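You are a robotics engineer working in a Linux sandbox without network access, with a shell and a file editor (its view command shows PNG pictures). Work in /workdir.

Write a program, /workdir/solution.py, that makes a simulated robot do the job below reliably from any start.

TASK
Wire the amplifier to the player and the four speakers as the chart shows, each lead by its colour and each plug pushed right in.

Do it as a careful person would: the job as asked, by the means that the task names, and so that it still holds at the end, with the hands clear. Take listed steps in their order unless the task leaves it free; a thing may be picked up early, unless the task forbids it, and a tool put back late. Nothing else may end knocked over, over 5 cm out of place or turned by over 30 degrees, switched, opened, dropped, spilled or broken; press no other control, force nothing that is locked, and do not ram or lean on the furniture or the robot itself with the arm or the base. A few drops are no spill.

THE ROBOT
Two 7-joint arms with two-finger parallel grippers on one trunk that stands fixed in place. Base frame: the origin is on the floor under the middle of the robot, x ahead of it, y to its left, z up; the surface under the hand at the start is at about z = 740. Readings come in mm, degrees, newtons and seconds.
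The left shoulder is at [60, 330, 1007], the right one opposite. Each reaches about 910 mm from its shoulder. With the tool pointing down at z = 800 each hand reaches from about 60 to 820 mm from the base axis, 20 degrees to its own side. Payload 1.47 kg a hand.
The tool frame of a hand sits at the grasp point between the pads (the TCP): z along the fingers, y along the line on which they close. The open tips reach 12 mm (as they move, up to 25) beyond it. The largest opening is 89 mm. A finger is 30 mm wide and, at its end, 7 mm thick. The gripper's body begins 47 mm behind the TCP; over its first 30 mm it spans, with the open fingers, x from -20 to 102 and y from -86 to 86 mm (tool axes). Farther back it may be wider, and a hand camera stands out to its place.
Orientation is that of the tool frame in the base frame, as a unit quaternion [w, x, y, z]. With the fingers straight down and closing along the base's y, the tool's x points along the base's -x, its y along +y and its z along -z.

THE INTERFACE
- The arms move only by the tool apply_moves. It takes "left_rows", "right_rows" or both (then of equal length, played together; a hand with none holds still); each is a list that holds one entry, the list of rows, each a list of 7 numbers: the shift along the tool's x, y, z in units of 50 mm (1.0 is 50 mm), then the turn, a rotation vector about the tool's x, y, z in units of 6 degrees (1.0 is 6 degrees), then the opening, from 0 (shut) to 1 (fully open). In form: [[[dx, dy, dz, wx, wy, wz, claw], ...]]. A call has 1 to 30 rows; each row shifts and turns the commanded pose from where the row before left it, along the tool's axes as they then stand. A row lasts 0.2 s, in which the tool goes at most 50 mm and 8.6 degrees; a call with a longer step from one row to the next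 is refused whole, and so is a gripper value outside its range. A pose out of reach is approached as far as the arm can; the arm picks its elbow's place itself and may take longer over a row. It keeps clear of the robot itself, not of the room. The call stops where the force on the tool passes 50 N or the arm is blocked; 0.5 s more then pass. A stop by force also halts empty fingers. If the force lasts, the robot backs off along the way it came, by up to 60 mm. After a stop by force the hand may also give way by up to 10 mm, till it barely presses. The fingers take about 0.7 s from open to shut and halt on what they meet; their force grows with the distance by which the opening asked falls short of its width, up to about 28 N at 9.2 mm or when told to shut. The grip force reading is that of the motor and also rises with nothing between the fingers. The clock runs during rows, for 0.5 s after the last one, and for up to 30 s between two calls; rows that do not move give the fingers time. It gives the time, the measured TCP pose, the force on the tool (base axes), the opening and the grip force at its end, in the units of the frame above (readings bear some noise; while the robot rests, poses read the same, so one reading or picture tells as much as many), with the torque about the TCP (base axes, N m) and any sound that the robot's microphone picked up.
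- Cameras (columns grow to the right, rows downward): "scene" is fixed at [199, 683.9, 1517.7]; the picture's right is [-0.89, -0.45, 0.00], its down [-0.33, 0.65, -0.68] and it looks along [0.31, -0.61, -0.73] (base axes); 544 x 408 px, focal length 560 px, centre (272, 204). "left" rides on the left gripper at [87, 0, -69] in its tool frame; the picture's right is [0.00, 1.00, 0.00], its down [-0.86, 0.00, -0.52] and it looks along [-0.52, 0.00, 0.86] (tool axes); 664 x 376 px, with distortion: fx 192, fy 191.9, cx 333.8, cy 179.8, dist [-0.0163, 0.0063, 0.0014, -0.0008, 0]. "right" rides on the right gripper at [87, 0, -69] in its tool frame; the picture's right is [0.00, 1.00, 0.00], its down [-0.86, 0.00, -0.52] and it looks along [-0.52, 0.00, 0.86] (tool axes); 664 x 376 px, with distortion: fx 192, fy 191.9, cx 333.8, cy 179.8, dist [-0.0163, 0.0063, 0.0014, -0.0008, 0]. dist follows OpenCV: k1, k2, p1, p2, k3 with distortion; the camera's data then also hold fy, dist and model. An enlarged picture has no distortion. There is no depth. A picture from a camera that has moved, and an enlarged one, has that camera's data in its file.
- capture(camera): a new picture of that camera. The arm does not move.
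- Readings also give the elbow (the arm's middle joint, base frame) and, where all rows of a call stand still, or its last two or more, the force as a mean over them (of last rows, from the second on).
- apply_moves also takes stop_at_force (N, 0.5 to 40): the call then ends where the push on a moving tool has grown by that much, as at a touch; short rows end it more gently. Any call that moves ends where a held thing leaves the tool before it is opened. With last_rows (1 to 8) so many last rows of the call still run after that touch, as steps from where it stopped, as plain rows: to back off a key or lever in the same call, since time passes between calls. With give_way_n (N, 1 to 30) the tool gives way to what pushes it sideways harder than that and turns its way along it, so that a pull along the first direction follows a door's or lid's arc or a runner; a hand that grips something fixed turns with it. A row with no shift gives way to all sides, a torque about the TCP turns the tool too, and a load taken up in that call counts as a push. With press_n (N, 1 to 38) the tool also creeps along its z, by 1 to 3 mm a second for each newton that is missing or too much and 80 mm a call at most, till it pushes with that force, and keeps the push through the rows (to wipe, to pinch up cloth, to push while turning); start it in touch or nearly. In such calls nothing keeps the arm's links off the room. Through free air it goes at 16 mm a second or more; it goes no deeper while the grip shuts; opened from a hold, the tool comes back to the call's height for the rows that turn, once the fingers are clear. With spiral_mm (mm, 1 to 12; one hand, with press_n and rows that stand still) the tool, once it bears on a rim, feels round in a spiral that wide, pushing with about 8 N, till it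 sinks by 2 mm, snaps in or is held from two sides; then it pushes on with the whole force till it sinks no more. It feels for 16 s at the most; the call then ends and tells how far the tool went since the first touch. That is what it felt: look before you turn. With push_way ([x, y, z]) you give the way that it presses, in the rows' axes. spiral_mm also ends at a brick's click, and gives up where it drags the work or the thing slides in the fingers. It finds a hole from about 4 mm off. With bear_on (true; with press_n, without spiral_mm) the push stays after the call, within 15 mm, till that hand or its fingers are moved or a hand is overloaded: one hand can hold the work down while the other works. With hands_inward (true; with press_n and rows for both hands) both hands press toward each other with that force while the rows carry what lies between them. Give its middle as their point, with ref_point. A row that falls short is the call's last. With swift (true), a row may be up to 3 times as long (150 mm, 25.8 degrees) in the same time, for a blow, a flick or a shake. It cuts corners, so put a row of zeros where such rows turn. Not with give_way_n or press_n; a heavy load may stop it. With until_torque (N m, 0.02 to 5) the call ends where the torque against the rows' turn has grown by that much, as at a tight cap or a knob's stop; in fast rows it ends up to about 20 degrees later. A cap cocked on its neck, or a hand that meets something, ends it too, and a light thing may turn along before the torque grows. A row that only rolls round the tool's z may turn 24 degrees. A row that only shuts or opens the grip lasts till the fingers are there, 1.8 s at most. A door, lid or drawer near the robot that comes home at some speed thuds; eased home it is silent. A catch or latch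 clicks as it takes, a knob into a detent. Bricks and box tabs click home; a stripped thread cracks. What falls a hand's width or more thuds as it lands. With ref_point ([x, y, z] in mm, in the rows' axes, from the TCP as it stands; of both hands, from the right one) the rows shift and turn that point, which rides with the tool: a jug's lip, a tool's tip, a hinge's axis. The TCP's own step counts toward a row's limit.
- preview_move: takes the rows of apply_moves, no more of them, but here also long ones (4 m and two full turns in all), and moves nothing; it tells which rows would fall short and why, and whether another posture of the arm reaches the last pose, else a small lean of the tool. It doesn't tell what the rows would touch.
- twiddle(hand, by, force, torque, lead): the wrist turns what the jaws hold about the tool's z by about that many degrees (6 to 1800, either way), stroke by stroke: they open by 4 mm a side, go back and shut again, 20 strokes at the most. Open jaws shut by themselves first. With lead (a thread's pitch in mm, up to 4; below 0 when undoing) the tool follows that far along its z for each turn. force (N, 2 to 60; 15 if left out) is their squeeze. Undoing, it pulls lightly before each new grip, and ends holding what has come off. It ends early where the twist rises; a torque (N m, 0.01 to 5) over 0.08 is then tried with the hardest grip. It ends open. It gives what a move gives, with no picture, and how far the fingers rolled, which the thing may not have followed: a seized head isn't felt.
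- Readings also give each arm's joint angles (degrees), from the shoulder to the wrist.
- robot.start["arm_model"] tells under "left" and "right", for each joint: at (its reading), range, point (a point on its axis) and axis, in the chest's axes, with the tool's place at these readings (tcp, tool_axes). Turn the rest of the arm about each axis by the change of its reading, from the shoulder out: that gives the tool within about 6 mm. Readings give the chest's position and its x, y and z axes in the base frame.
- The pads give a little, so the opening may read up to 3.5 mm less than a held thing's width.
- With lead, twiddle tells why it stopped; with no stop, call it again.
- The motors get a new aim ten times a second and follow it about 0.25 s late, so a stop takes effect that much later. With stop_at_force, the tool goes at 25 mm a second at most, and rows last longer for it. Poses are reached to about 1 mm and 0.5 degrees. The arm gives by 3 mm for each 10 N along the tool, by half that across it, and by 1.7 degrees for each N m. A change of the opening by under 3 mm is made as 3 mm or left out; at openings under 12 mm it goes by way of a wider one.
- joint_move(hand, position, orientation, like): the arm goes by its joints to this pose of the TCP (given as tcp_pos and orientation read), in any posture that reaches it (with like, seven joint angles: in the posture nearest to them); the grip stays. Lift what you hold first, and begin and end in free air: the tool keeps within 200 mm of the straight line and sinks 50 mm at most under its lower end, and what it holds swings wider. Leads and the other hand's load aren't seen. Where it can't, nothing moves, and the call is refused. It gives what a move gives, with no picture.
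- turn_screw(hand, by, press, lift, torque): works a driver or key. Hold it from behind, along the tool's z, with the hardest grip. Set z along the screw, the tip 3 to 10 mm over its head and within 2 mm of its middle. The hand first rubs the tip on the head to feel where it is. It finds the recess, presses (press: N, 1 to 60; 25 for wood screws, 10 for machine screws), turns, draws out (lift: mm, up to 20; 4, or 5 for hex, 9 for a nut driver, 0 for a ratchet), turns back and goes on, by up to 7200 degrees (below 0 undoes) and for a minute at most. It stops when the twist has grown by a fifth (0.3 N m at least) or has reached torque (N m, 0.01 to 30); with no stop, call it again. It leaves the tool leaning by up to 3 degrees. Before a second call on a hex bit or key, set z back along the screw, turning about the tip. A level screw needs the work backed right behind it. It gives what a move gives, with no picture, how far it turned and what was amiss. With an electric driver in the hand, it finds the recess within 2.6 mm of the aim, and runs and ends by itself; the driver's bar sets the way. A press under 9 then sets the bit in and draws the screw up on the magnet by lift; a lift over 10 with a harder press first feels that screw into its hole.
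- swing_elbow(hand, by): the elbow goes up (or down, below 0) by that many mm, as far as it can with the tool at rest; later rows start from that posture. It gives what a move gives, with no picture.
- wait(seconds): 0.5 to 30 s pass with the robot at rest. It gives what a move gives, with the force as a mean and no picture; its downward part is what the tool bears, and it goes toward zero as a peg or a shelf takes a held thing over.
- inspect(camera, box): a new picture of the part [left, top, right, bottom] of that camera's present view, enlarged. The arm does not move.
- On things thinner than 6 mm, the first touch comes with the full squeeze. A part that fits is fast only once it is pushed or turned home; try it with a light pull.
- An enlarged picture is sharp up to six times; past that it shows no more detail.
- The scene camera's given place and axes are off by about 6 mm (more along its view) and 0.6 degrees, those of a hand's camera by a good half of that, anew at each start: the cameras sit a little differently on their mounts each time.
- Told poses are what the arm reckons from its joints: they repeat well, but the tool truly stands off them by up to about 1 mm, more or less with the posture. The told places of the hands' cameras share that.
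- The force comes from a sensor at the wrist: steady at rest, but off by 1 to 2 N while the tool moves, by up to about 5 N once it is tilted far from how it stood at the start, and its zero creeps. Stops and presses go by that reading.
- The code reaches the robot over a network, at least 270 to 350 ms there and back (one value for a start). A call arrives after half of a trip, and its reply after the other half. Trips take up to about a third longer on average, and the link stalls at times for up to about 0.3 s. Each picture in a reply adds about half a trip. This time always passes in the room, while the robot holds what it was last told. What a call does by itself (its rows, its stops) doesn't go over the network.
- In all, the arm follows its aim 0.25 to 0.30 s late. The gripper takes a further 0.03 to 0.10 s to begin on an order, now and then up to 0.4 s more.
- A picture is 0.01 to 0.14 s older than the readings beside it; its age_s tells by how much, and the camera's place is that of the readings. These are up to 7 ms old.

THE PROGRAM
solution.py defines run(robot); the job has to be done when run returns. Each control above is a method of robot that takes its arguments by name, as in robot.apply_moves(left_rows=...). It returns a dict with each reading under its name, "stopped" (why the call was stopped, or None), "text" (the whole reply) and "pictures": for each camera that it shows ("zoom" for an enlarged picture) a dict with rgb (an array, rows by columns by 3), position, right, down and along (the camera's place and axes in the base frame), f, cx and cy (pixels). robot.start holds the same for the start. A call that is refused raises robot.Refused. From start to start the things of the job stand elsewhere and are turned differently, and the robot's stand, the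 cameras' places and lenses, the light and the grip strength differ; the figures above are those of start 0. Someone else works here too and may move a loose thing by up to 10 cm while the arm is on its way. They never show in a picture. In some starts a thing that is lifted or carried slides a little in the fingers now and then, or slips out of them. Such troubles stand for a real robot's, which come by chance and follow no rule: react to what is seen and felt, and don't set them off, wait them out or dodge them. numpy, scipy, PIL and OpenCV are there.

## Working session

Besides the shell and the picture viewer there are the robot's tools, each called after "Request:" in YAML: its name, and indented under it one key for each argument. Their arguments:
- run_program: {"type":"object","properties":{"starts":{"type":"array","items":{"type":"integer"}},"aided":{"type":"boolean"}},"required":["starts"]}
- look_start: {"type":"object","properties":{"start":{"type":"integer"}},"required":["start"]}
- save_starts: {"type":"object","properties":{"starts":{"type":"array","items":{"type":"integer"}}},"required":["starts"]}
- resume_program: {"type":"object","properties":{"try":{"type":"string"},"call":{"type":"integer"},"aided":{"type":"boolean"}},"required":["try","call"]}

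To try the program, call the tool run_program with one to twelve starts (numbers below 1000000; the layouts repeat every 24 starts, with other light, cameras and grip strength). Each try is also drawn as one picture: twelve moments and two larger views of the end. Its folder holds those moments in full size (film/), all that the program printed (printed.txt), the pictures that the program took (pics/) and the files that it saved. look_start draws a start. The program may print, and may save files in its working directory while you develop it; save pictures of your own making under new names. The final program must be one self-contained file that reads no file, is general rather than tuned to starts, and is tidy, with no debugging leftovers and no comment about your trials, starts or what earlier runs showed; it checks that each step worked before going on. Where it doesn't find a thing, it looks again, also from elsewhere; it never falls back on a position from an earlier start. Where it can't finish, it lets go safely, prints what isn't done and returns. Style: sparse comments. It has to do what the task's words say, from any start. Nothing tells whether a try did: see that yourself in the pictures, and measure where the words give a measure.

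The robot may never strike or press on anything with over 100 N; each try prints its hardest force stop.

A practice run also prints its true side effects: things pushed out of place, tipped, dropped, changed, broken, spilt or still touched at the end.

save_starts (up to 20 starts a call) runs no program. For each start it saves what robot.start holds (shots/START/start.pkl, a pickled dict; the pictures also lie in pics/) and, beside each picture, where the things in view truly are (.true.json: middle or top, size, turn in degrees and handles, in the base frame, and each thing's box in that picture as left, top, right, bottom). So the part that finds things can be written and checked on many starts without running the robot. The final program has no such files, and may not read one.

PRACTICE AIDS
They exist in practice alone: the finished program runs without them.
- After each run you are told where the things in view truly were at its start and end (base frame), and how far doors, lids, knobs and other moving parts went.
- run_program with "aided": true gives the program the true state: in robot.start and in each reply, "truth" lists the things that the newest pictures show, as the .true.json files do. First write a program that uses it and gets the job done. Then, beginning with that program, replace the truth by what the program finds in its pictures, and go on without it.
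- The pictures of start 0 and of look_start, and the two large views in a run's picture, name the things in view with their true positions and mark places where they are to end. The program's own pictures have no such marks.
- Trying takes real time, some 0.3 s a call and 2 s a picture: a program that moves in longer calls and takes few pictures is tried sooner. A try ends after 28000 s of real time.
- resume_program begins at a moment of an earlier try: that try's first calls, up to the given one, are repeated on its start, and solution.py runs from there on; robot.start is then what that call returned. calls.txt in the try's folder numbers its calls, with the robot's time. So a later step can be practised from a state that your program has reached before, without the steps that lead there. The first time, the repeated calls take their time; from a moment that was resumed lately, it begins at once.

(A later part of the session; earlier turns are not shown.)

Request:
run_program:
  starts: [96,97,98,99,100,101,102,103,104,105,106,107]

```text
start 96: the program ran to its end; ended at 1176 s after 546 calls; force stops 0; side effects: none; picture: runs/026_start96/film.png
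truly, at the start (base frame, mm): white audio lead middle [344.0, 271.0, 743.0]; white jack plug middle [361.0, 181.0, 746.0], turned 170.0 degrees; white jack plug middle [320.0, 167.0, 746.0], turned -2.0 degrees; red audio lead middle [380.0, -115.0, 743.0]; red jack plug middle [420.0, -23.0, 746.0], turned -14.0 degrees; red jack plug middle [385.0, -15.0, 746.0], turned 167.0 degrees; green audio lead middle [307.0, 281.0, 744.0]; green jack plug middle [279.0, 187.0, 746.0], turned 154.0 degrees; green jack plug middle [247.0, 203.0, 746.0], turned 152.0 degrees; blue audio lead middle [388.0, 181.0, 743.0]; blue jack plug middle [387.0, 84.0, 746.0], turned 171.0 degrees; blue jack plug middle [351.0, 89.0, 746.0], turned -9.0 degrees; yellow audio lead middle [261.0, 5.0, 744.0]; yellow jack plug middle [273.0, 114.0, 746.0], turned -177.0 degrees; yellow jack plug middle [237.0, 114.0, 746.0], turned -1.0 degrees; purple audio lead middle [292.0, -102.0, 742.0]
truly, at the end (base frame, mm): white audio lead middle [395.0, 58.0, 768.0]; white jack plug middle [474.0, 159.0, 785.0], turned -95.0 degrees; white jack plug middle [473.0, -45.0, 785.0], turned -92.0 degrees; red audio lead middle [396.0, 13.0, 765.0]; red jack plug middle [474.0, -89.0, 785.0], turned 81.0 degrees; red jack plug middle [474.0, 117.0, 785.0], turned -89.0 degrees; green audio lead middle [390.0, 337.0, 780.0]; green jack plug middle [474.0, 431.0, 785.0], turned -90.0 degrees; green jack plug middle [474.0, 243.0, 785.0], turned -91.0 degrees; blue audio lead middle [387.0, 273.0, 769.0]; blue jack plug middle [474.0, 323.0, 785.0], turned -92.0 degrees; blue jack plug middle [474.0, 201.0, 785.0], turned -90.0 degrees; yellow audio lead middle [389.0, -54.0, 762.0]; yellow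 jack plug middle [474.0, -180.0, 785.0], turned -86.0 degrees; yellow jack plug middle [474.0, 75.0, 785.0], turned -89.0 degrees; purple audio lead middle [390.0, -125.0, 766.0]

start 97: the program ran to its end; ended at 1496 s after 676 calls; force stops 0; side effects: none; picture: runs/026_start97/film.png
truly, at the start (base frame, mm): white audio lead middle [308.0, 300.0, 744.0]; white jack plug middle [351.0, 212.0, 746.0], turned 16.0 degrees; white jack plug middle [325.0, 201.0, 746.0], turned -4.0 degrees; red audio lead middle [423.0, -34.0, 743.0]; red jack plug middle [437.0, 65.0, 746.0], turned 2.0 degrees; red jack plug middle [401.0, 64.0, 746.0], turned -177.0 degrees; green audio lead middle [309.0, 220.0, 743.0]; green jack plug middle [340.0, 128.0, 746.0], turned 6.0 degrees; green jack plug middle [305.0, 121.0, 746.0], turned 11.0 degrees; blue audio lead middle [430.0, 242.0, 743.0]; blue jack plug middle [434.0, 144.0, 746.0], turned 173.0 degrees; blue jack plug middle [399.0, 149.0, 746.0], turned 173.0 degrees; yellow audio lead middle [304.0, -76.0, 745.0]; yellow jack plug middle [359.0, 27.0, 746.0], turned 159.0 degrees; yellow jack plug middle [328.0, 28.0, 746.0], turned 159.0 degrees; purple audio lead middle [266.0, -16.0, 742.0]
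truly, at the end (base frame, mm): white audio lead middle [392.0, 59.0, 780.0]; white jack plug middle [474.0, 154.0, 785.0], turned -90.0 degrees; white jack plug middle [474.0, -40.0, 785.0], turned -90.0 degrees; red audio lead middle [403.0, 13.0, 773.0]; red jack plug middle [474.0, 112.0, 785.0], turned -89.0 degrees; red jack plug middle [474.0, -84.0, 785.0], turned -90.0 degrees; green audio lead middle [395.0, 341.0, 771.0]; green jack plug middle [474.0, 428.0, 785.0], turned -96.0 degrees; green jack plug middle [474.0, 238.0, 785.0], turned -91.0 degrees; blue audio lead middle [386.0, 263.0, 764.0]; blue jack plug middle [474.0, 328.0, 785.0], turned -90.0 degrees; blue jack plug middle [474.0, 196.0, 785.0], turned -91.0 degrees; yellow audio lead middle [397.0, -52.0, 771.0]; yellow jack plug middle [474.0, 70.0, 785.0], turned -89.0 degrees; yellow jack plug middle [474.0, -174.0, 785.0], turned -89.0 degrees; purple audio lead middle [387.0, -125.0, 767.0]

start 98: the program ran to its end; ended at 1283 s after 577 calls; force stops 0; side effects: none; picture: runs/026_start98/film.png
truly, at the start (base frame, mm): white audio lead middle [369.0, 265.0, 743.0]; white jack plug middle [397.0, 169.0, 746.0], turned -174.0 degrees; white jack plug middle [361.0, 165.0, 746.0], turned -174.0 degrees; red audio lead middle [470.0, -68.0, 743.0]; red jack plug middle [500.0, 27.0, 746.0], turned -7.0 degrees; red jack plug middle [464.0, 32.0, 746.0], turned 174.0 degrees; green audio lead middle [298.0, 313.0, 743.0]; green jack plug middle [316.0, 216.0, 746.0], turned -180.0 degrees; green jack plug middle [280.0, 216.0, 746.0], turned -180.0 degrees; blue audio lead middle [413.0, 197.0, 743.0]; blue jack plug middle [449.0, 116.0, 746.0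], turned -148.0 degrees; blue jack plug middle [418.0, 97.0, 746.0], turned 32.0 degrees; yellow audio lead middle [412.0, -114.0, 742.0]; yellow jack plug middle [425.0, -3.0, 746.0], turned 2.0 degrees; yellow jack plug middle [389.0, -4.0, 746.0], turned -177.0 degrees; purple audio lead middle [269.0, -87.0, 742.0]
truly, at the end (base frame, mm): white audio lead middle [446.0, 53.0, 776.0]; white jack plug middle [524.0, 160.0, 785.0], turned 101.0 degrees; white jack plug middle [524.0, -53.0, 785.0], turned -92.0 degrees; red audio lead middle [462.0, 9.0, 772.0]; red jack plug middle [524.0, 118.0, 785.0], turned -89.0 degrees; red jack plug middle [524.0, -97.0, 785.0], turned -90.0 degrees; green audio lead middle [443.0, 338.0, 768.0]; green jack plug middle [524.0, 431.0, 785.0], turned 91.0 degrees; green jack plug middle [524.0, 244.0, 785.0], turned -91.0 degrees; blue audio lead middle [439.0, 278.0, 765.0]; blue jack plug middle [524.0, 327.0, 785.0], turned 92.0 degrees; blue jack plug middle [524.0, 202.0, 785.0], turned -94.0 degrees; yellow audio lead middle [441.0, -53.0, 769.0]; yellow jack plug middle [524.0, -186.0, 785.0], turned -80.0 degrees; yellow jack plug middle [524.0, 75.0, 785.0], turned -90.0 degrees; purple audio lead middle [438.0, -122.0, 768.0]

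start 99: the program ran to its end; ended at 1174 s after 540 calls; force stops 0; side effects: none; picture: runs/026_start99/film.png
truly, at the start (base frame, mm): white audio lead middle [317.0, 182.0, 743.0]; white jack plug middle [348.0, 87.0, 746.0], turned -172.0 degrees; white jack plug middle [312.0, 83.0, 746.0], turned -172.0 degrees; red audio lead middle [366.0, -54.0, 744.0]; red jack plug middle [426.0, 19.0, 746.0], turned -20.0 degrees; red jack plug middle [396.0, 47.0, 746.0], turned -27.0 degrees; green audio lead middle [233.0, 221.0, 743.0]; green jack plug middle [255.0, 125.0, 746.0], turned -177.0 degrees; green jack plug middle [219.0, 123.0, 746.0], turned -177.0 degrees; blue audio lead middle [388.0, 285.0, 743.0]; blue jack plug middle [410.0, 189.0, 746.0], turned -176.0 degrees; blue jack plug middle [374.0, 188.0, 746.0], turned -176.0 degrees; yellow audio lead middle [338.0, -103.0, 743.0]; yellow jack plug middle [353.0, 9.0, 746.0], turned -42.0 degrees; yellow jack plug middle [319.0, 7.0, 746.0], turned 2.0 degrees; purple audio lead middle [269.0, -186.0, 742.0]
truly, at the end (base frame, mm): white audio lead middle [396.0, 58.0, 770.0]; white jack plug middle [474.0, 155.0, 785.0], turned -90.0 degrees; white jack plug middle [474.0, -45.0, 785.0], turned -90.0 degrees; red audio lead middle [397.0, 11.0, 763.0]; red jack plug middle [474.0, -89.0, 785.0], turned -72.0 degrees; red jack plug middle [474.0, 113.0, 785.0], turned -89.0 degrees; green audio lead middle [392.0, 333.0, 770.0]; green jack plug middle [474.0, 426.0, 785.0], turned 93.0 degrees; blue audio lead middle [384.0, 259.0, 764.0]; blue jack plug middle [473.0, 321.0, 785.0], turned 142.0 degrees; blue jack plug middle [474.0, 197.0, 785.0], turned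 -91.0 degrees; yellow audio lead middle [411.0, -56.0, 772.0]; yellow jack plug middle [474.0, 71.0, 785.0], turned -96.0 degrees; yellow jack plug middle [474.0, -180.0, 785.0], turned -90.0 degrees; purple audio lead middle [386.0, -123.0, 765.0]; purple jack plug middle [474.0, -275.0, 785.0], turned 47.0 degrees

start 100: the program ran to its end; ended at 3644 s after 1810 calls; force stops 0; side effects: none; picture: runs/026_start100/film.png
truly, at the start (base frame, mm): white audio lead middle [458.0, 347.0, 743.0]; white jack plug middle [443.0, 247.0, 746.0], turned 146.0 degrees; white jack plug middle [413.0, 267.0, 746.0], turned 147.0 degrees; red audio lead middle [487.0, -136.0, 743.0]; red jack plug middle [519.0, -41.0, 746.0], turned -9.0 degrees; red jack plug middle [484.0, -36.0, 746.0], turned 172.0 degrees; green audio lead middle [393.0, 297.0, 743.0]; green jack plug middle [382.0, 198.0, 746.0], turned 161.0 degrees; green jack plug middle [348.0, 210.0, 746.0], turned 160.0 degrees; blue audio lead middle [525.0, 179.0, 743.0]; blue jack plug middle [522.0, 80.0, 746.0], turned 169.0 degrees; blue jack plug middle [487.0, 88.0, 746.0], turned 169.0 degrees; yellow audio lead middle [391.0, 7.0, 742.0]; yellow jack plug middle [421.0, 115.0, 746.0], turned -7.0 degrees; yellow jack plug middle [386.0, 119.0, 746.0], turned 174.0 degrees; purple audio lead middle [417.0, -89.0, 743.0]
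truly, at the end (base frame, mm): white audio lead middle [498.0, 55.0, 768.0]; white jack plug middle [573.0, 158.0, 785.0], turned 93.0 degrees; white jack plug middle [574.0, -46.0, 785.0], turned -90.0 degrees; red audio lead middle [496.0, 11.0, 764.0]; red jack plug middle [574.0, -90.0, 785.0], turned 78.0 degrees; red jack plug middle [573.0, 115.0, 785.0], turned -89.0 degrees; green audio lead middle [500.0, 307.0, 780.0]; green jack plug middle [573.0, 420.0, 785.0], turned 92.0 degrees; green jack plug middle [574.0, 242.0, 785.0], turned -91.0 degrees; blue audio lead middle [549.0, 281.0, 768.0]; blue jack plug middle [574.0, 329.0, 785.0], turned -91.0 degrees; blue jack plug middle [574.0, 200.0, 785.0], turned 90.0 degrees; yellow audio lead middle [487.0, -32.0, 763.0]; yellow jack plug middle [574.0, -161.0, 785.0], turned 85.0 degrees; yellow jack plug middle [573.0, 74.0, 785.0], turned -90.0 degrees; purple audio lead middle [493.0, 141.0, 766.0]

start 101: the program ran to its end; ended at 1471 s after 636 calls; force stops 0; side effects: none; picture: runs/026_start101/film.png
truly, at the start (base frame, mm): white audio lead middle [400.0, 264.0, 743.0]; white jack plug middle [407.0, 165.0, 746.0], turned 174.0 degrees; white jack plug middle [371.0, 169.0, 746.0], turned 174.0 degrees; red audio lead middle [442.0, -58.0, 744.0]; red jack plug middle [487.0, 32.0, 746.0], turned -17.0 degrees; red jack plug middle [452.0, 42.0, 746.0], turned -15.0 degrees; green audio lead middle [248.0, 293.0, 740.0]; green jack plug middle [320.0, 226.0, 746.0], turned -143.0 degrees; green jack plug middle [291.0, 204.0, 746.0], turned -142.0 degrees; blue audio lead middle [467.0, 291.0, 743.0]; blue jack plug middle [498.0, 197.0, 746.0],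 turned -171.0 degrees; blue jack plug middle [462.0, 192.0, 746.0], turned -171.0 degrees; yellow audio lead middle [395.0, -75.0, 743.0]; yellow jack plug middle [403.0, 36.0, 746.0], turned 2.0 degrees; yellow jack plug middle [369.0, 36.0, 746.0], turned 5.0 degrees; purple audio lead middle [254.0, -37.0, 740.0]
truly, at the end (base frame, mm): white audio lead middle [448.0, 57.0, 766.0]; white jack plug middle [524.0, 160.0, 785.0], turned 95.0 degrees; white jack plug middle [524.0, -48.0, 785.0], turned -92.0 degrees; red audio lead middle [458.0, 17.0, 768.0]; red jack plug middle [524.0, 118.0, 785.0], turned -90.0 degrees; red jack plug middle [524.0, -92.0, 785.0], turned -90.0 degrees; green audio lead middle [441.0, 336.0, 769.0]; green jack plug middle [524.0, 425.0, 785.0], turned -90.0 degrees; green jack plug middle [524.0, 244.0, 785.0], turned -91.0 degrees; blue audio lead middle [443.0, 262.0, 769.0]; blue jack plug middle [524.0, 202.0, 785.0], turned -90.0 degrees; blue jack plug middle [524.0, 324.0, 785.0], turned 91.0 degrees; yellow audio lead middle [484.0, -55.0, 779.0]; yellow jack plug middle [524.0, 76.0, 785.0], turned 91.0 degrees; yellow jack plug middle [523.0, -163.0, 785.0], turned -93.0 degrees; purple audio lead middle [441.0, -123.0, 764.0]

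start 102: the program ran to its end; ended at 1225 s after 566 calls; force stops 0; side effects: none; picture: runs/026_start102/film.png
truly, at the start (base frame, mm): white audio lead middle [327.0, 331.0, 743.0]; white jack plug middle [349.0, 234.0, 746.0], turned -178.0 degrees; white jack plug middle [313.0, 233.0, 746.0], turned -177.0 degrees; red audio lead middle [393.0, -138.0, 743.0]; red jack plug middle [433.0, -46.0, 746.0], turned -14.0 degrees; red jack plug middle [398.0, -38.0, 746.0], turned 167.0 degrees; green audio lead middle [280.0, 212.0, 743.0]; green jack plug middle [323.0, 123.0, 746.0], turned -165.0 degrees; green jack plug middle [288.0, 114.0, 746.0], turned -165.0 degrees; blue audio lead middle [375.0, 182.0, 743.0]; blue jack plug middle [417.0, 104.0, 746.0], turned -143.0 degrees; blue jack plug middle [389.0, 83.0, 746.0], turned 37.0 degrees; yellow audio lead middle [334.0, -169.0, 742.0]; yellow jack plug middle [361.0, -60.0, 746.0], turned -5.0 degrees; yellow jack plug middle [325.0, -56.0, 746.0], turned 176.0 degrees; purple audio lead middle [265.0, -128.0, 742.0]
truly, at the end (base frame, mm): white audio lead middle [395.0, 57.0, 769.0]; white jack plug middle [474.0, 158.0, 785.0], turned -94.0 degrees; white jack plug middle [474.0, -46.0, 785.0], turned -92.0 degrees; red audio lead middle [396.0, 13.0, 768.0]; red jack plug middle [474.0, 116.0, 785.0], turned 91.0 degrees; red jack plug middle [474.0, -89.0, 785.0], turned -91.0 degrees; green audio lead middle [391.0, 335.0, 769.0]; green jack plug middle [474.0, 425.0, 785.0], turned -98.0 degrees; green jack plug middle [474.0, 242.0, 785.0], turned -91.0 degrees; blue audio lead middle [388.0, 277.0, 763.0]; blue jack plug middle [474.0, 330.0,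 785.0], turned -124.0 degrees; blue jack plug middle [474.0, 200.0, 785.0], turned -91.0 degrees; yellow audio lead middle [389.0, -52.0, 764.0]; yellow jack plug middle [474.0, -176.0, 785.0], turned 89.0 degrees; yellow jack plug middle [474.0, 74.0, 785.0], turned -89.0 degrees; purple audio lead middle [385.0, -118.0, 765.0]

start 103: the program ran to its end; ended at 2226 s after 1027 calls; force stops 0; side effects: none; picture: runs/026_start103/film.png
truly, at the start (base frame, mm): white audio lead middle [395.0, 231.0, 743.0]; white jack plug middle [396.0, 132.0, 746.0], turned 170.0 degrees; white jack plug middle [360.0, 138.0, 746.0], turned 170.0 degrees; red audio lead middle [488.0, -75.0, 743.0]; red jack plug middle [504.0, 24.0, 746.0], turned 1.0 degrees; red jack plug middle [468.0, 23.0, 746.0], turned -179.0 degrees; green audio lead middle [321.0, 276.0, 743.0]; green jack plug middle [317.0, 177.0, 746.0], turned 167.0 degrees; green jack plug middle [282.0, 185.0, 746.0], turned 167.0 degrees; blue audio lead middle [448.0, 300.0, 755.0]; blue jack plug middle [496.0, 256.0, 746.0], turned -163.0 degrees; blue jack plug middle [461.0, 245.0, 746.0], turned 18.0 degrees; yellow audio lead middle [450.0, 12.0, 742.0]; yellow jack plug middle [489.0, 115.0, 746.0], turned 21.0 degrees; yellow jack plug middle [456.0, 102.0, 746.0], turned -159.0 degrees; purple audio lead middle [322.0, -55.0, 742.0]
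truly, at the end (base frame, mm): white audio lead middle [458.0, 61.0, 769.0]; white jack plug middle [524.0, -45.0, 785.0], turned -92.0 degrees; white jack plug middle [524.0, 166.0, 785.0], turned -92.0 degrees; red audio lead middle [448.0, 17.0, 765.0]; red jack plug middle [524.0, -89.0, 785.0], turned 88.0 degrees; red jack plug middle [524.0, 124.0, 785.0], turned -89.0 degrees; green audio lead middle [438.0, 336.0, 771.0]; green jack plug middle [524.0, 422.0, 785.0], turned 92.0 degrees; green jack plug middle [524.0, 250.0, 785.0], turned -91.0 degrees; blue audio lead middle [469.0, 269.0, 778.0]; blue jack plug middle [524.0, 333.0, 785.0], turned 130.0 degrees; blue jack plug middle [523.0, 209.0, 785.0], turned -92.0 degrees; yellow audio lead middle [459.0, -63.0, 785.0]; yellow jack plug middle [524.0, -181.0, 785.0], turned 92.0 degrees; yellow jack plug middle [524.0, 82.0, 785.0], turned -90.0 degrees; purple audio lead middle [439.0, -116.0, 765.0]

start 104: the program ran to its end; ended at 1330 s after 600 calls; force stops 0; side effects: none; picture: runs/026_start104/film.png
truly, at the start (base frame, mm): white audio lead middle [389.0, 326.0, 743.0]; white jack plug middle [453.0, 250.0, 746.0], turned -149.0 degrees; white jack plug middle [423.0, 232.0, 746.0], turned -153.0 degrees; red audio lead middle [494.0, -96.0, 743.0]; red jack plug middle [519.0, 1.0, 746.0], turned -4.0 degrees; red jack plug middle [483.0, 4.0, 746.0], turned 177.0 degrees; green audio lead middle [371.0, 326.0, 745.0]; green jack plug middle [370.0, 224.0, 746.0], turned -111.0 degrees; green jack plug middle [334.0, 237.0, 746.0], turned -11.0 degrees; blue audio lead middle [537.0, 197.0, 743.0]; blue jack plug middle [511.0, 101.0, 746.0],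 turned 149.0 degrees; blue jack plug middle [480.0, 119.0, 746.0], turned -32.0 degrees; yellow audio lead middle [383.0, -26.0, 744.0]; yellow jack plug middle [380.0, 86.0, 746.0], turned 14.0 degrees; yellow jack plug middle [344.0, 80.0, 746.0], turned 12.0 degrees; purple audio lead middle [418.0, -125.0, 743.0]
truly, at the end (base frame, mm): white audio lead middle [502.0, 55.0, 782.0]; white jack plug middle [574.0, 157.0, 785.0], turned -89.0 degrees; white jack plug middle [574.0, -46.0, 785.0], turned -90.0 degrees; red audio lead middle [496.0, 9.0, 767.0]; red jack plug middle [574.0, -90.0, 785.0], turned -86.0 degrees; red jack plug middle [574.0, 115.0, 785.0], turned -90.0 degrees; green audio lead middle [490.0, 332.0, 772.0]; green jack plug middle [574.0, 419.0, 785.0], turned -92.0 degrees; green jack plug middle [574.0, 241.0, 785.0], turned -91.0 degrees; blue audio lead middle [493.0, 242.0, 766.0]; blue jack plug middle [574.0, 320.0, 785.0], turned -92.0 degrees; blue jack plug middle [574.0, 199.0, 785.0], turned -91.0 degrees; yellow audio lead middle [501.0, -44.0, 772.0]; yellow jack plug middle [574.0, -175.0, 785.0], turned -90.0 degrees; yellow jack plug middle [574.0, 73.0, 785.0], turned -89.0 degrees; purple audio lead middle [527.0, -136.0, 784.0]

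start 105: the program ran to its end; ended at 1761 s after 789 calls; force stops 0; side effects: none; picture: runs/026_start105/film.png
truly, at the start (base frame, mm): white audio lead middle [394.0, 264.0, 743.0]; white jack plug middle [398.0, 165.0, 746.0], turned 173.0 degrees; white jack plug middle [363.0, 170.0, 746.0], turned 172.0 degrees; red audio lead middle [494.0, 5.0, 743.0]; red jack plug middle [483.0, 104.0, 746.0], turned 19.0 degrees; red jack plug middle [449.0, 93.0, 746.0], turned -161.0 degrees; green audio lead middle [274.0, 375.0, 743.0]; green jack plug middle [317.0, 286.0, 746.0], turned -165.0 degrees; green jack plug middle [282.0, 277.0, 746.0], turned -165.0 degrees; blue audio lead middle [465.0, 318.0, 743.0]; blue jack plug middle [482.0, 221.0, 746.0], turned -179.0 degrees; blue jack plug middle [446.0, 222.0, 746.0], turned -179.0 degrees; yellow audio lead middle [412.0, -15.0, 742.0]; yellow jack plug middle [406.0, 97.0, 746.0], turned 12.0 degrees; yellow jack plug middle [371.0, 89.0, 746.0], turned -167.0 degrees; purple audio lead middle [319.0, -68.0, 742.0]
truly, at the end (base frame, mm): white audio lead middle [457.0, 118.0, 786.0]; white jack plug middle [524.0, 216.0, 785.0], turned -88.0 degrees; white jack plug middle [524.0, 19.0, 785.0], turned -89.0 degrees; red audio lead middle [451.0, 68.0, 769.0]; red jack plug middle [524.0, 175.0, 785.0], turned -89.0 degrees; red jack plug middle [524.0, -25.0, 785.0], turned -90.0 degrees; green audio lead middle [441.0, 394.0, 769.0]; green jack plug middle [524.0, 484.0, 785.0], turned -104.0 degrees; green jack plug middle [524.0, 301.0, 785.0], turned -91.0 degrees; blue audio lead middle [443.0, 346.0, 766.0]; blue jack plug middle [524.0, 384.0, 785.0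], turned 93.0 degrees; blue jack plug middle [524.0, 259.0, 785.0], turned 91.0 degrees; yellow audio lead middle [438.0, 10.0, 774.0]; yellow jack plug middle [524.0, 133.0, 785.0], turned 92.0 degrees; yellow jack plug middle [524.0, -121.0, 785.0], turned -91.0 degrees; purple audio lead middle [439.0, -66.0, 771.0]

start 106: the program ran to its end; ended at 1242 s after 583 calls; force stops 0; side effects: none; picture: runs/026_start106/film.png
truly, at the start (base frame, mm): white audio lead middle [310.0, 296.0, 743.0]; white jack plug middle [348.0, 204.0, 746.0], turned -168.0 degrees; white jack plug middle [313.0, 196.0, 746.0], turned -168.0 degrees; red audio lead middle [388.0, -53.0, 744.0]; red jack plug middle [424.0, 41.0, 746.0], turned 171.0 degrees; red jack plug middle [388.0, 47.0, 746.0], turned 168.0 degrees; green audio lead middle [237.0, 230.0, 743.0]; green jack plug middle [267.0, 136.0, 746.0], turned -173.0 degrees; green jack plug middle [231.0, 131.0, 746.0], turned -173.0 degrees; blue audio lead middle [425.0, 251.0, 743.0]; blue jack plug middle [435.0, 153.0, 746.0], turned 176.0 degrees; blue jack plug middle [399.0, 156.0, 746.0], turned 177.0 degrees; yellow audio lead middle [360.0, 11.0, 742.0]; yellow jack plug middle [364.0, 123.0, 746.0], turned 7.0 degrees; yellow jack plug middle [328.0, 118.0, 746.0], turned -172.0 degrees; purple audio lead middle [281.0, -90.0, 742.0]
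truly, at the end (base frame, mm): white audio lead middle [397.0, 61.0, 770.0]; white jack plug middle [474.0, 160.0, 785.0], turned 113.0 degrees; white jack plug middle [474.0, -42.0, 785.0], turned -91.0 degrees; red audio lead middle [399.0, 6.0, 766.0]; red jack plug middle [474.0, -86.0, 785.0], turned 89.0 degrees; red jack plug middle [474.0, 118.0, 785.0], turned -89.0 degrees; green audio lead middle [391.0, 333.0, 765.0]; green jack plug middle [474.0, 420.0, 785.0], turned -108.0 degrees; green jack plug middle [474.0, 244.0, 785.0], turned -92.0 degrees; blue audio lead middle [396.0, 265.0, 771.0]; blue jack plug middle [474.0, 202.0, 785.0], turned -91.0 degrees; blue jack plug middle [472.0, 331.0, 785.0], turned -90.0 degrees; yellow audio lead middle [411.0, -48.0, 763.0]; yellow jack plug middle [474.0, -179.0, 785.0], turned 91.0 degrees; yellow jack plug middle [474.0, 76.0, 785.0], turned 90.0 degrees; purple audio lead middle [390.0, -123.0, 765.0]

start 107: the program ran to its end; ended at 1283 s after 575 calls; force stops 0; side effects: none; picture: runs/026_start107/film.png
truly, at the start (base frame, mm): white audio lead middle [451.0, 398.0, 743.0]; white jack plug middle [442.0, 299.0, 746.0], turned -112.0 degrees; white jack plug middle [407.0, 308.0, 746.0], turned 164.0 degrees; red audio lead middle [478.0, 59.0, 747.0]; red jack plug middle [520.0, 149.0, 746.0], turned -16.0 degrees; red jack plug middle [485.0, 159.0, 746.0], turned 166.0 degrees; green audio lead middle [446.0, 287.0, 743.0]; green jack plug middle [415.0, 194.0, 746.0], turned 151.0 degrees; green jack plug middle [384.0, 211.0, 746.0], turned 151.0 degrees; blue audio lead middle [526.0, 358.0, 743.0]; blue jack plug middle [527.0, 258.0, 746.0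], turned 159.0 degrees; blue jack plug middle [494.0, 271.0, 746.0], turned -21.0 degrees; yellow audio lead middle [469.0, -47.0, 742.0]; yellow jack plug middle [456.0, 65.0, 746.0], turned 16.0 degrees; yellow jack plug middle [421.0, 55.0, 746.0], turned -164.0 degrees; purple audio lead middle [367.0, -43.0, 742.0]
truly, at the end (base frame, mm): white audio lead middle [563.0, 131.0, 807.0]; white jack plug middle [574.0, 62.0, 785.0], turned 90.0 degrees; white jack plug middle [574.0, 256.0, 785.0], turned 91.0 degrees; red audio lead middle [492.0, 116.0, 765.0]; red jack plug middle [574.0, 18.0, 785.0], turned 80.0 degrees; red jack plug middle [574.0, 214.0, 785.0], turned -89.0 degrees; green audio lead middle [490.0, 430.0, 770.0]; green jack plug middle [574.0, 518.0, 785.0], turned 109.0 degrees; green jack plug middle [574.0, 340.0, 785.0], turned -91.0 degrees; blue audio lead middle [500.0, 365.0, 766.0]; blue jack plug middle [574.0, 298.0, 785.0], turned 90.0 degrees; blue jack plug middle [574.0, 421.0, 785.0], turned 91.0 degrees; yellow audio lead middle [489.0, 47.0, 764.0]; yellow jack plug middle [574.0, -78.0, 785.0], turned -80.0 degrees; yellow jack plug middle [574.0, 172.0, 785.0], turned -89.0 degrees; purple audio lead middle [490.0, -28.0, 766.0]
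```

```bash
cd /workdir && for d in runs/026_*; do echo "$d $(grep -E 'END|Not done' $d/log.txt | tr '\n' ' ') setbacks $(grep -c '^!! Setback' $d/log.txt)"; done
```

```text
runs/026_start100 !! Not done: the purple lead is not plugged into RR. [3644] END 11 3900.4  setbacks 31
runs/026_start101 [1470] END 12 2050.2  setbacks 0
runs/026_start102 [1225] END 12 1712.1  setbacks 0
runs/026_start103 [2226] END 12 2993.6  setbacks 8
runs/026_start104 [1330] END 12 2052.9  setbacks 1
runs/026_start105 [1761] END 12 2380.5  setbacks 2
runs/026_start106 [1241] END 12 1798.3  setbacks 0
runs/026_start107 [1282] END 12 1832.3  setbacks 0
runs/026_start96 [1175] END 12 1707.5  setbacks 0
runs/026_start97 [1496] END 12 2105.8  setbacks 0
runs/026_start98 [1283] END 12 1760.9  setbacks 0
runs/026_start99 [1173] END 12 1704.2  setbacks 0
```

```bash
cd /workdir && python tmp/sm.py '026_start100' | cut -c1-230
```

```text
== 026_start100
   cal0.35 cal0.51 slid:FL push:AMP push:FL push:FR push:RR
  [213] blue S v17 ((474.9,131.8,748.3),-20.1,-15.3,0.72) g2.15 l (-20.1,0,-22,0,18) () z0.00 h28.4/8.0 LAY0.84 !!the left hand was held up(v17) R(F,None) R(F,None)
  [270] blue S TUG0.92/115.0 pull(-0.03,(490.6,339.2,742.0))
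  [363] blue SSSSSSS v44 ((390.1,249.5,768.3),123.1,4.2,0.25) !!the blue plug does not show as a loose one(v44) R(F,None) R(F,None)
  [429] blue SSSSSSS !!the blue plug is not where it was(v60) R(F,None) R(F,None)
  [499] blue SSSSSSS TUG1.33/40.0 pull(-0.79,(327.6,116.8,742.0)) !!a finger landed on something(v75) R(F,None) R(F,None)
  [581] blue SSSSSSS v92 ((393.6,247.5,767.7),113.2,11.0,0.24) !!the blue plug does not show as a loose one(v92) R(F,None) R(F,None)
  [640] blue SSSSSSS !!the blue plug is not where it was(v108) R(F,None) R(F,None)
  [715] blue SSSSSSS TUG2.34/25.0 pull(-0.90,(473.1,39.9,742.0))
  [949] red S v152 ((520.5,-41.6,745.5),80.9,-1.69,0.77) g0.39 r (-278.7,0,12,0,23) (direct) z0.00 h20.8/12.0 s-3.0 d9.9 d14.8 R(T,-0.40) [1019] REFUSED it found no way there; nothing moved
  [1580] purple SSSSSS v234 ((438.4,3.2,743.5),-84.1,-1.66,0.29) !!the purple plug does not show as a loose one(v234) R(F,None) R(F,None)
  [1664] purple SSSSSSS v250 ((425.6,38.6,762.6),115.6,-15.3,0.32) g1.77 r (-244.4,0,-22,0,23) () z0.00 !!the fingers closed to 0.0 mm(v250) R(F,None) R(F,None)
  [1761] purple SSSSSSS TUG1.46/160.0 pull(-0.90,(396.1,254.4,742.0)) push:FR
  [1990] purple SSSSS !!the purple plug is not where it was(v290) R(F,None)
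  [2042] purple SSSSSSS !!the purple plug is not where it was(v304) R(F,None)
  [2114] purple SSSSSSS TUG1.48/20.0 pull(-0.90,(403.9,208.4,742.0))
  [2187] purple SSSSS !!the purple plug is not where it was(v327) R(F,None)
  [2255] purple SSSSSSS v343 ((496.4,205.0,773.0),98.2,1.23,0.24) !!the purple plug does not show as a loose one(v343) R(F,None)
  [2324] purple SSSSSSS TUGinf/None !!no free stretch of the purple cable shows(v356) R(F,None)
  [2380] purple SSSSS !!the purple plug is not where it was(v368) R(F,None)
  [2429] purple SSSSSSS v383 ((496.5,205.2,773.0),98.2,0.93,0.24) !!the purple plug does not show as a loose one(v383) R(F,None) push:FR
  [2521] purple SSSSSSS TUGinf/None !!no free stretch of the purple cable shows(v397) R(F,None) R(T,-0.40)..........
  [2633] purple SSSSS !!the purple plug is not where it was(v422) R(F,None)
  [2684] purple SSSSSSS !!the purple plug is not where it was(v436) R(F,None)
  [2758] purple SSSSSSS TUG1.36/20.0 pull(-0.90,(427.0,267.0,742.0)) !!the fingers closed to 1.5 mm(v450) R(F,None)
  [2844] purple SSSSS !!the purple plug is not where it was(v463) R(F,None)
  [2910] purple SSSSSSS v479 ((497.4,205.6,772.6),99.1,1.30,0.24) !!the purple plug does not show as a loose one(v479) R(F,None)
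  [2977] purple SSSSSSS TUG2.12/20.0 pull(-0.90,(403.3,170.3,742.0)) !!the purple cable is not where it was(v493) R(F,None)
  [3042] purple SSSSS !!the purple plug is not where it was(v505) R(F,None)
  [3105] purple SSSSSSS v521 ((497.6,205.4,772.9),98.2,1.12,0.24) !!the purple plug does not show as a loose one(v521) R(F,None)
  [3176] purple SSSSSSS TUG1.60/20.0 pull(-0.90,(403.3,180.3,742.0)) !!the purple cable is not where it was(v535) R(F,None)
  [3240] purple SSSSS !!the purple plug is not where it was(v547) R(F,None)
  [3302] purple SSSSSSS v562 ((497.4,205.4,773.5),98.5,1.23,0.24) !!the purple plug does not show as a loose one(v562) R(F,None)
  [3371] purple SSSSSSS TUGinf/None !!no free stretch of the purple cable shows(v575) R(F,None)
  [3425] purple SSSSS !!the purple plug is not where it was(v587) R(F,None)
  [3480] purple SSSSSSS v602 ((497.7,205.2,773.1),97.9,1.11,0.24) !!the purple plug does not show as a loose one(v602) R(F,None) R(T,-0.40)..........
  [3601] purple SSSSS !!the purple plug is not where it was(v628) !!Not done: the purple lead is not plugged into RR.(v628) END [3644] 11
   attempts 52 lay 7
```

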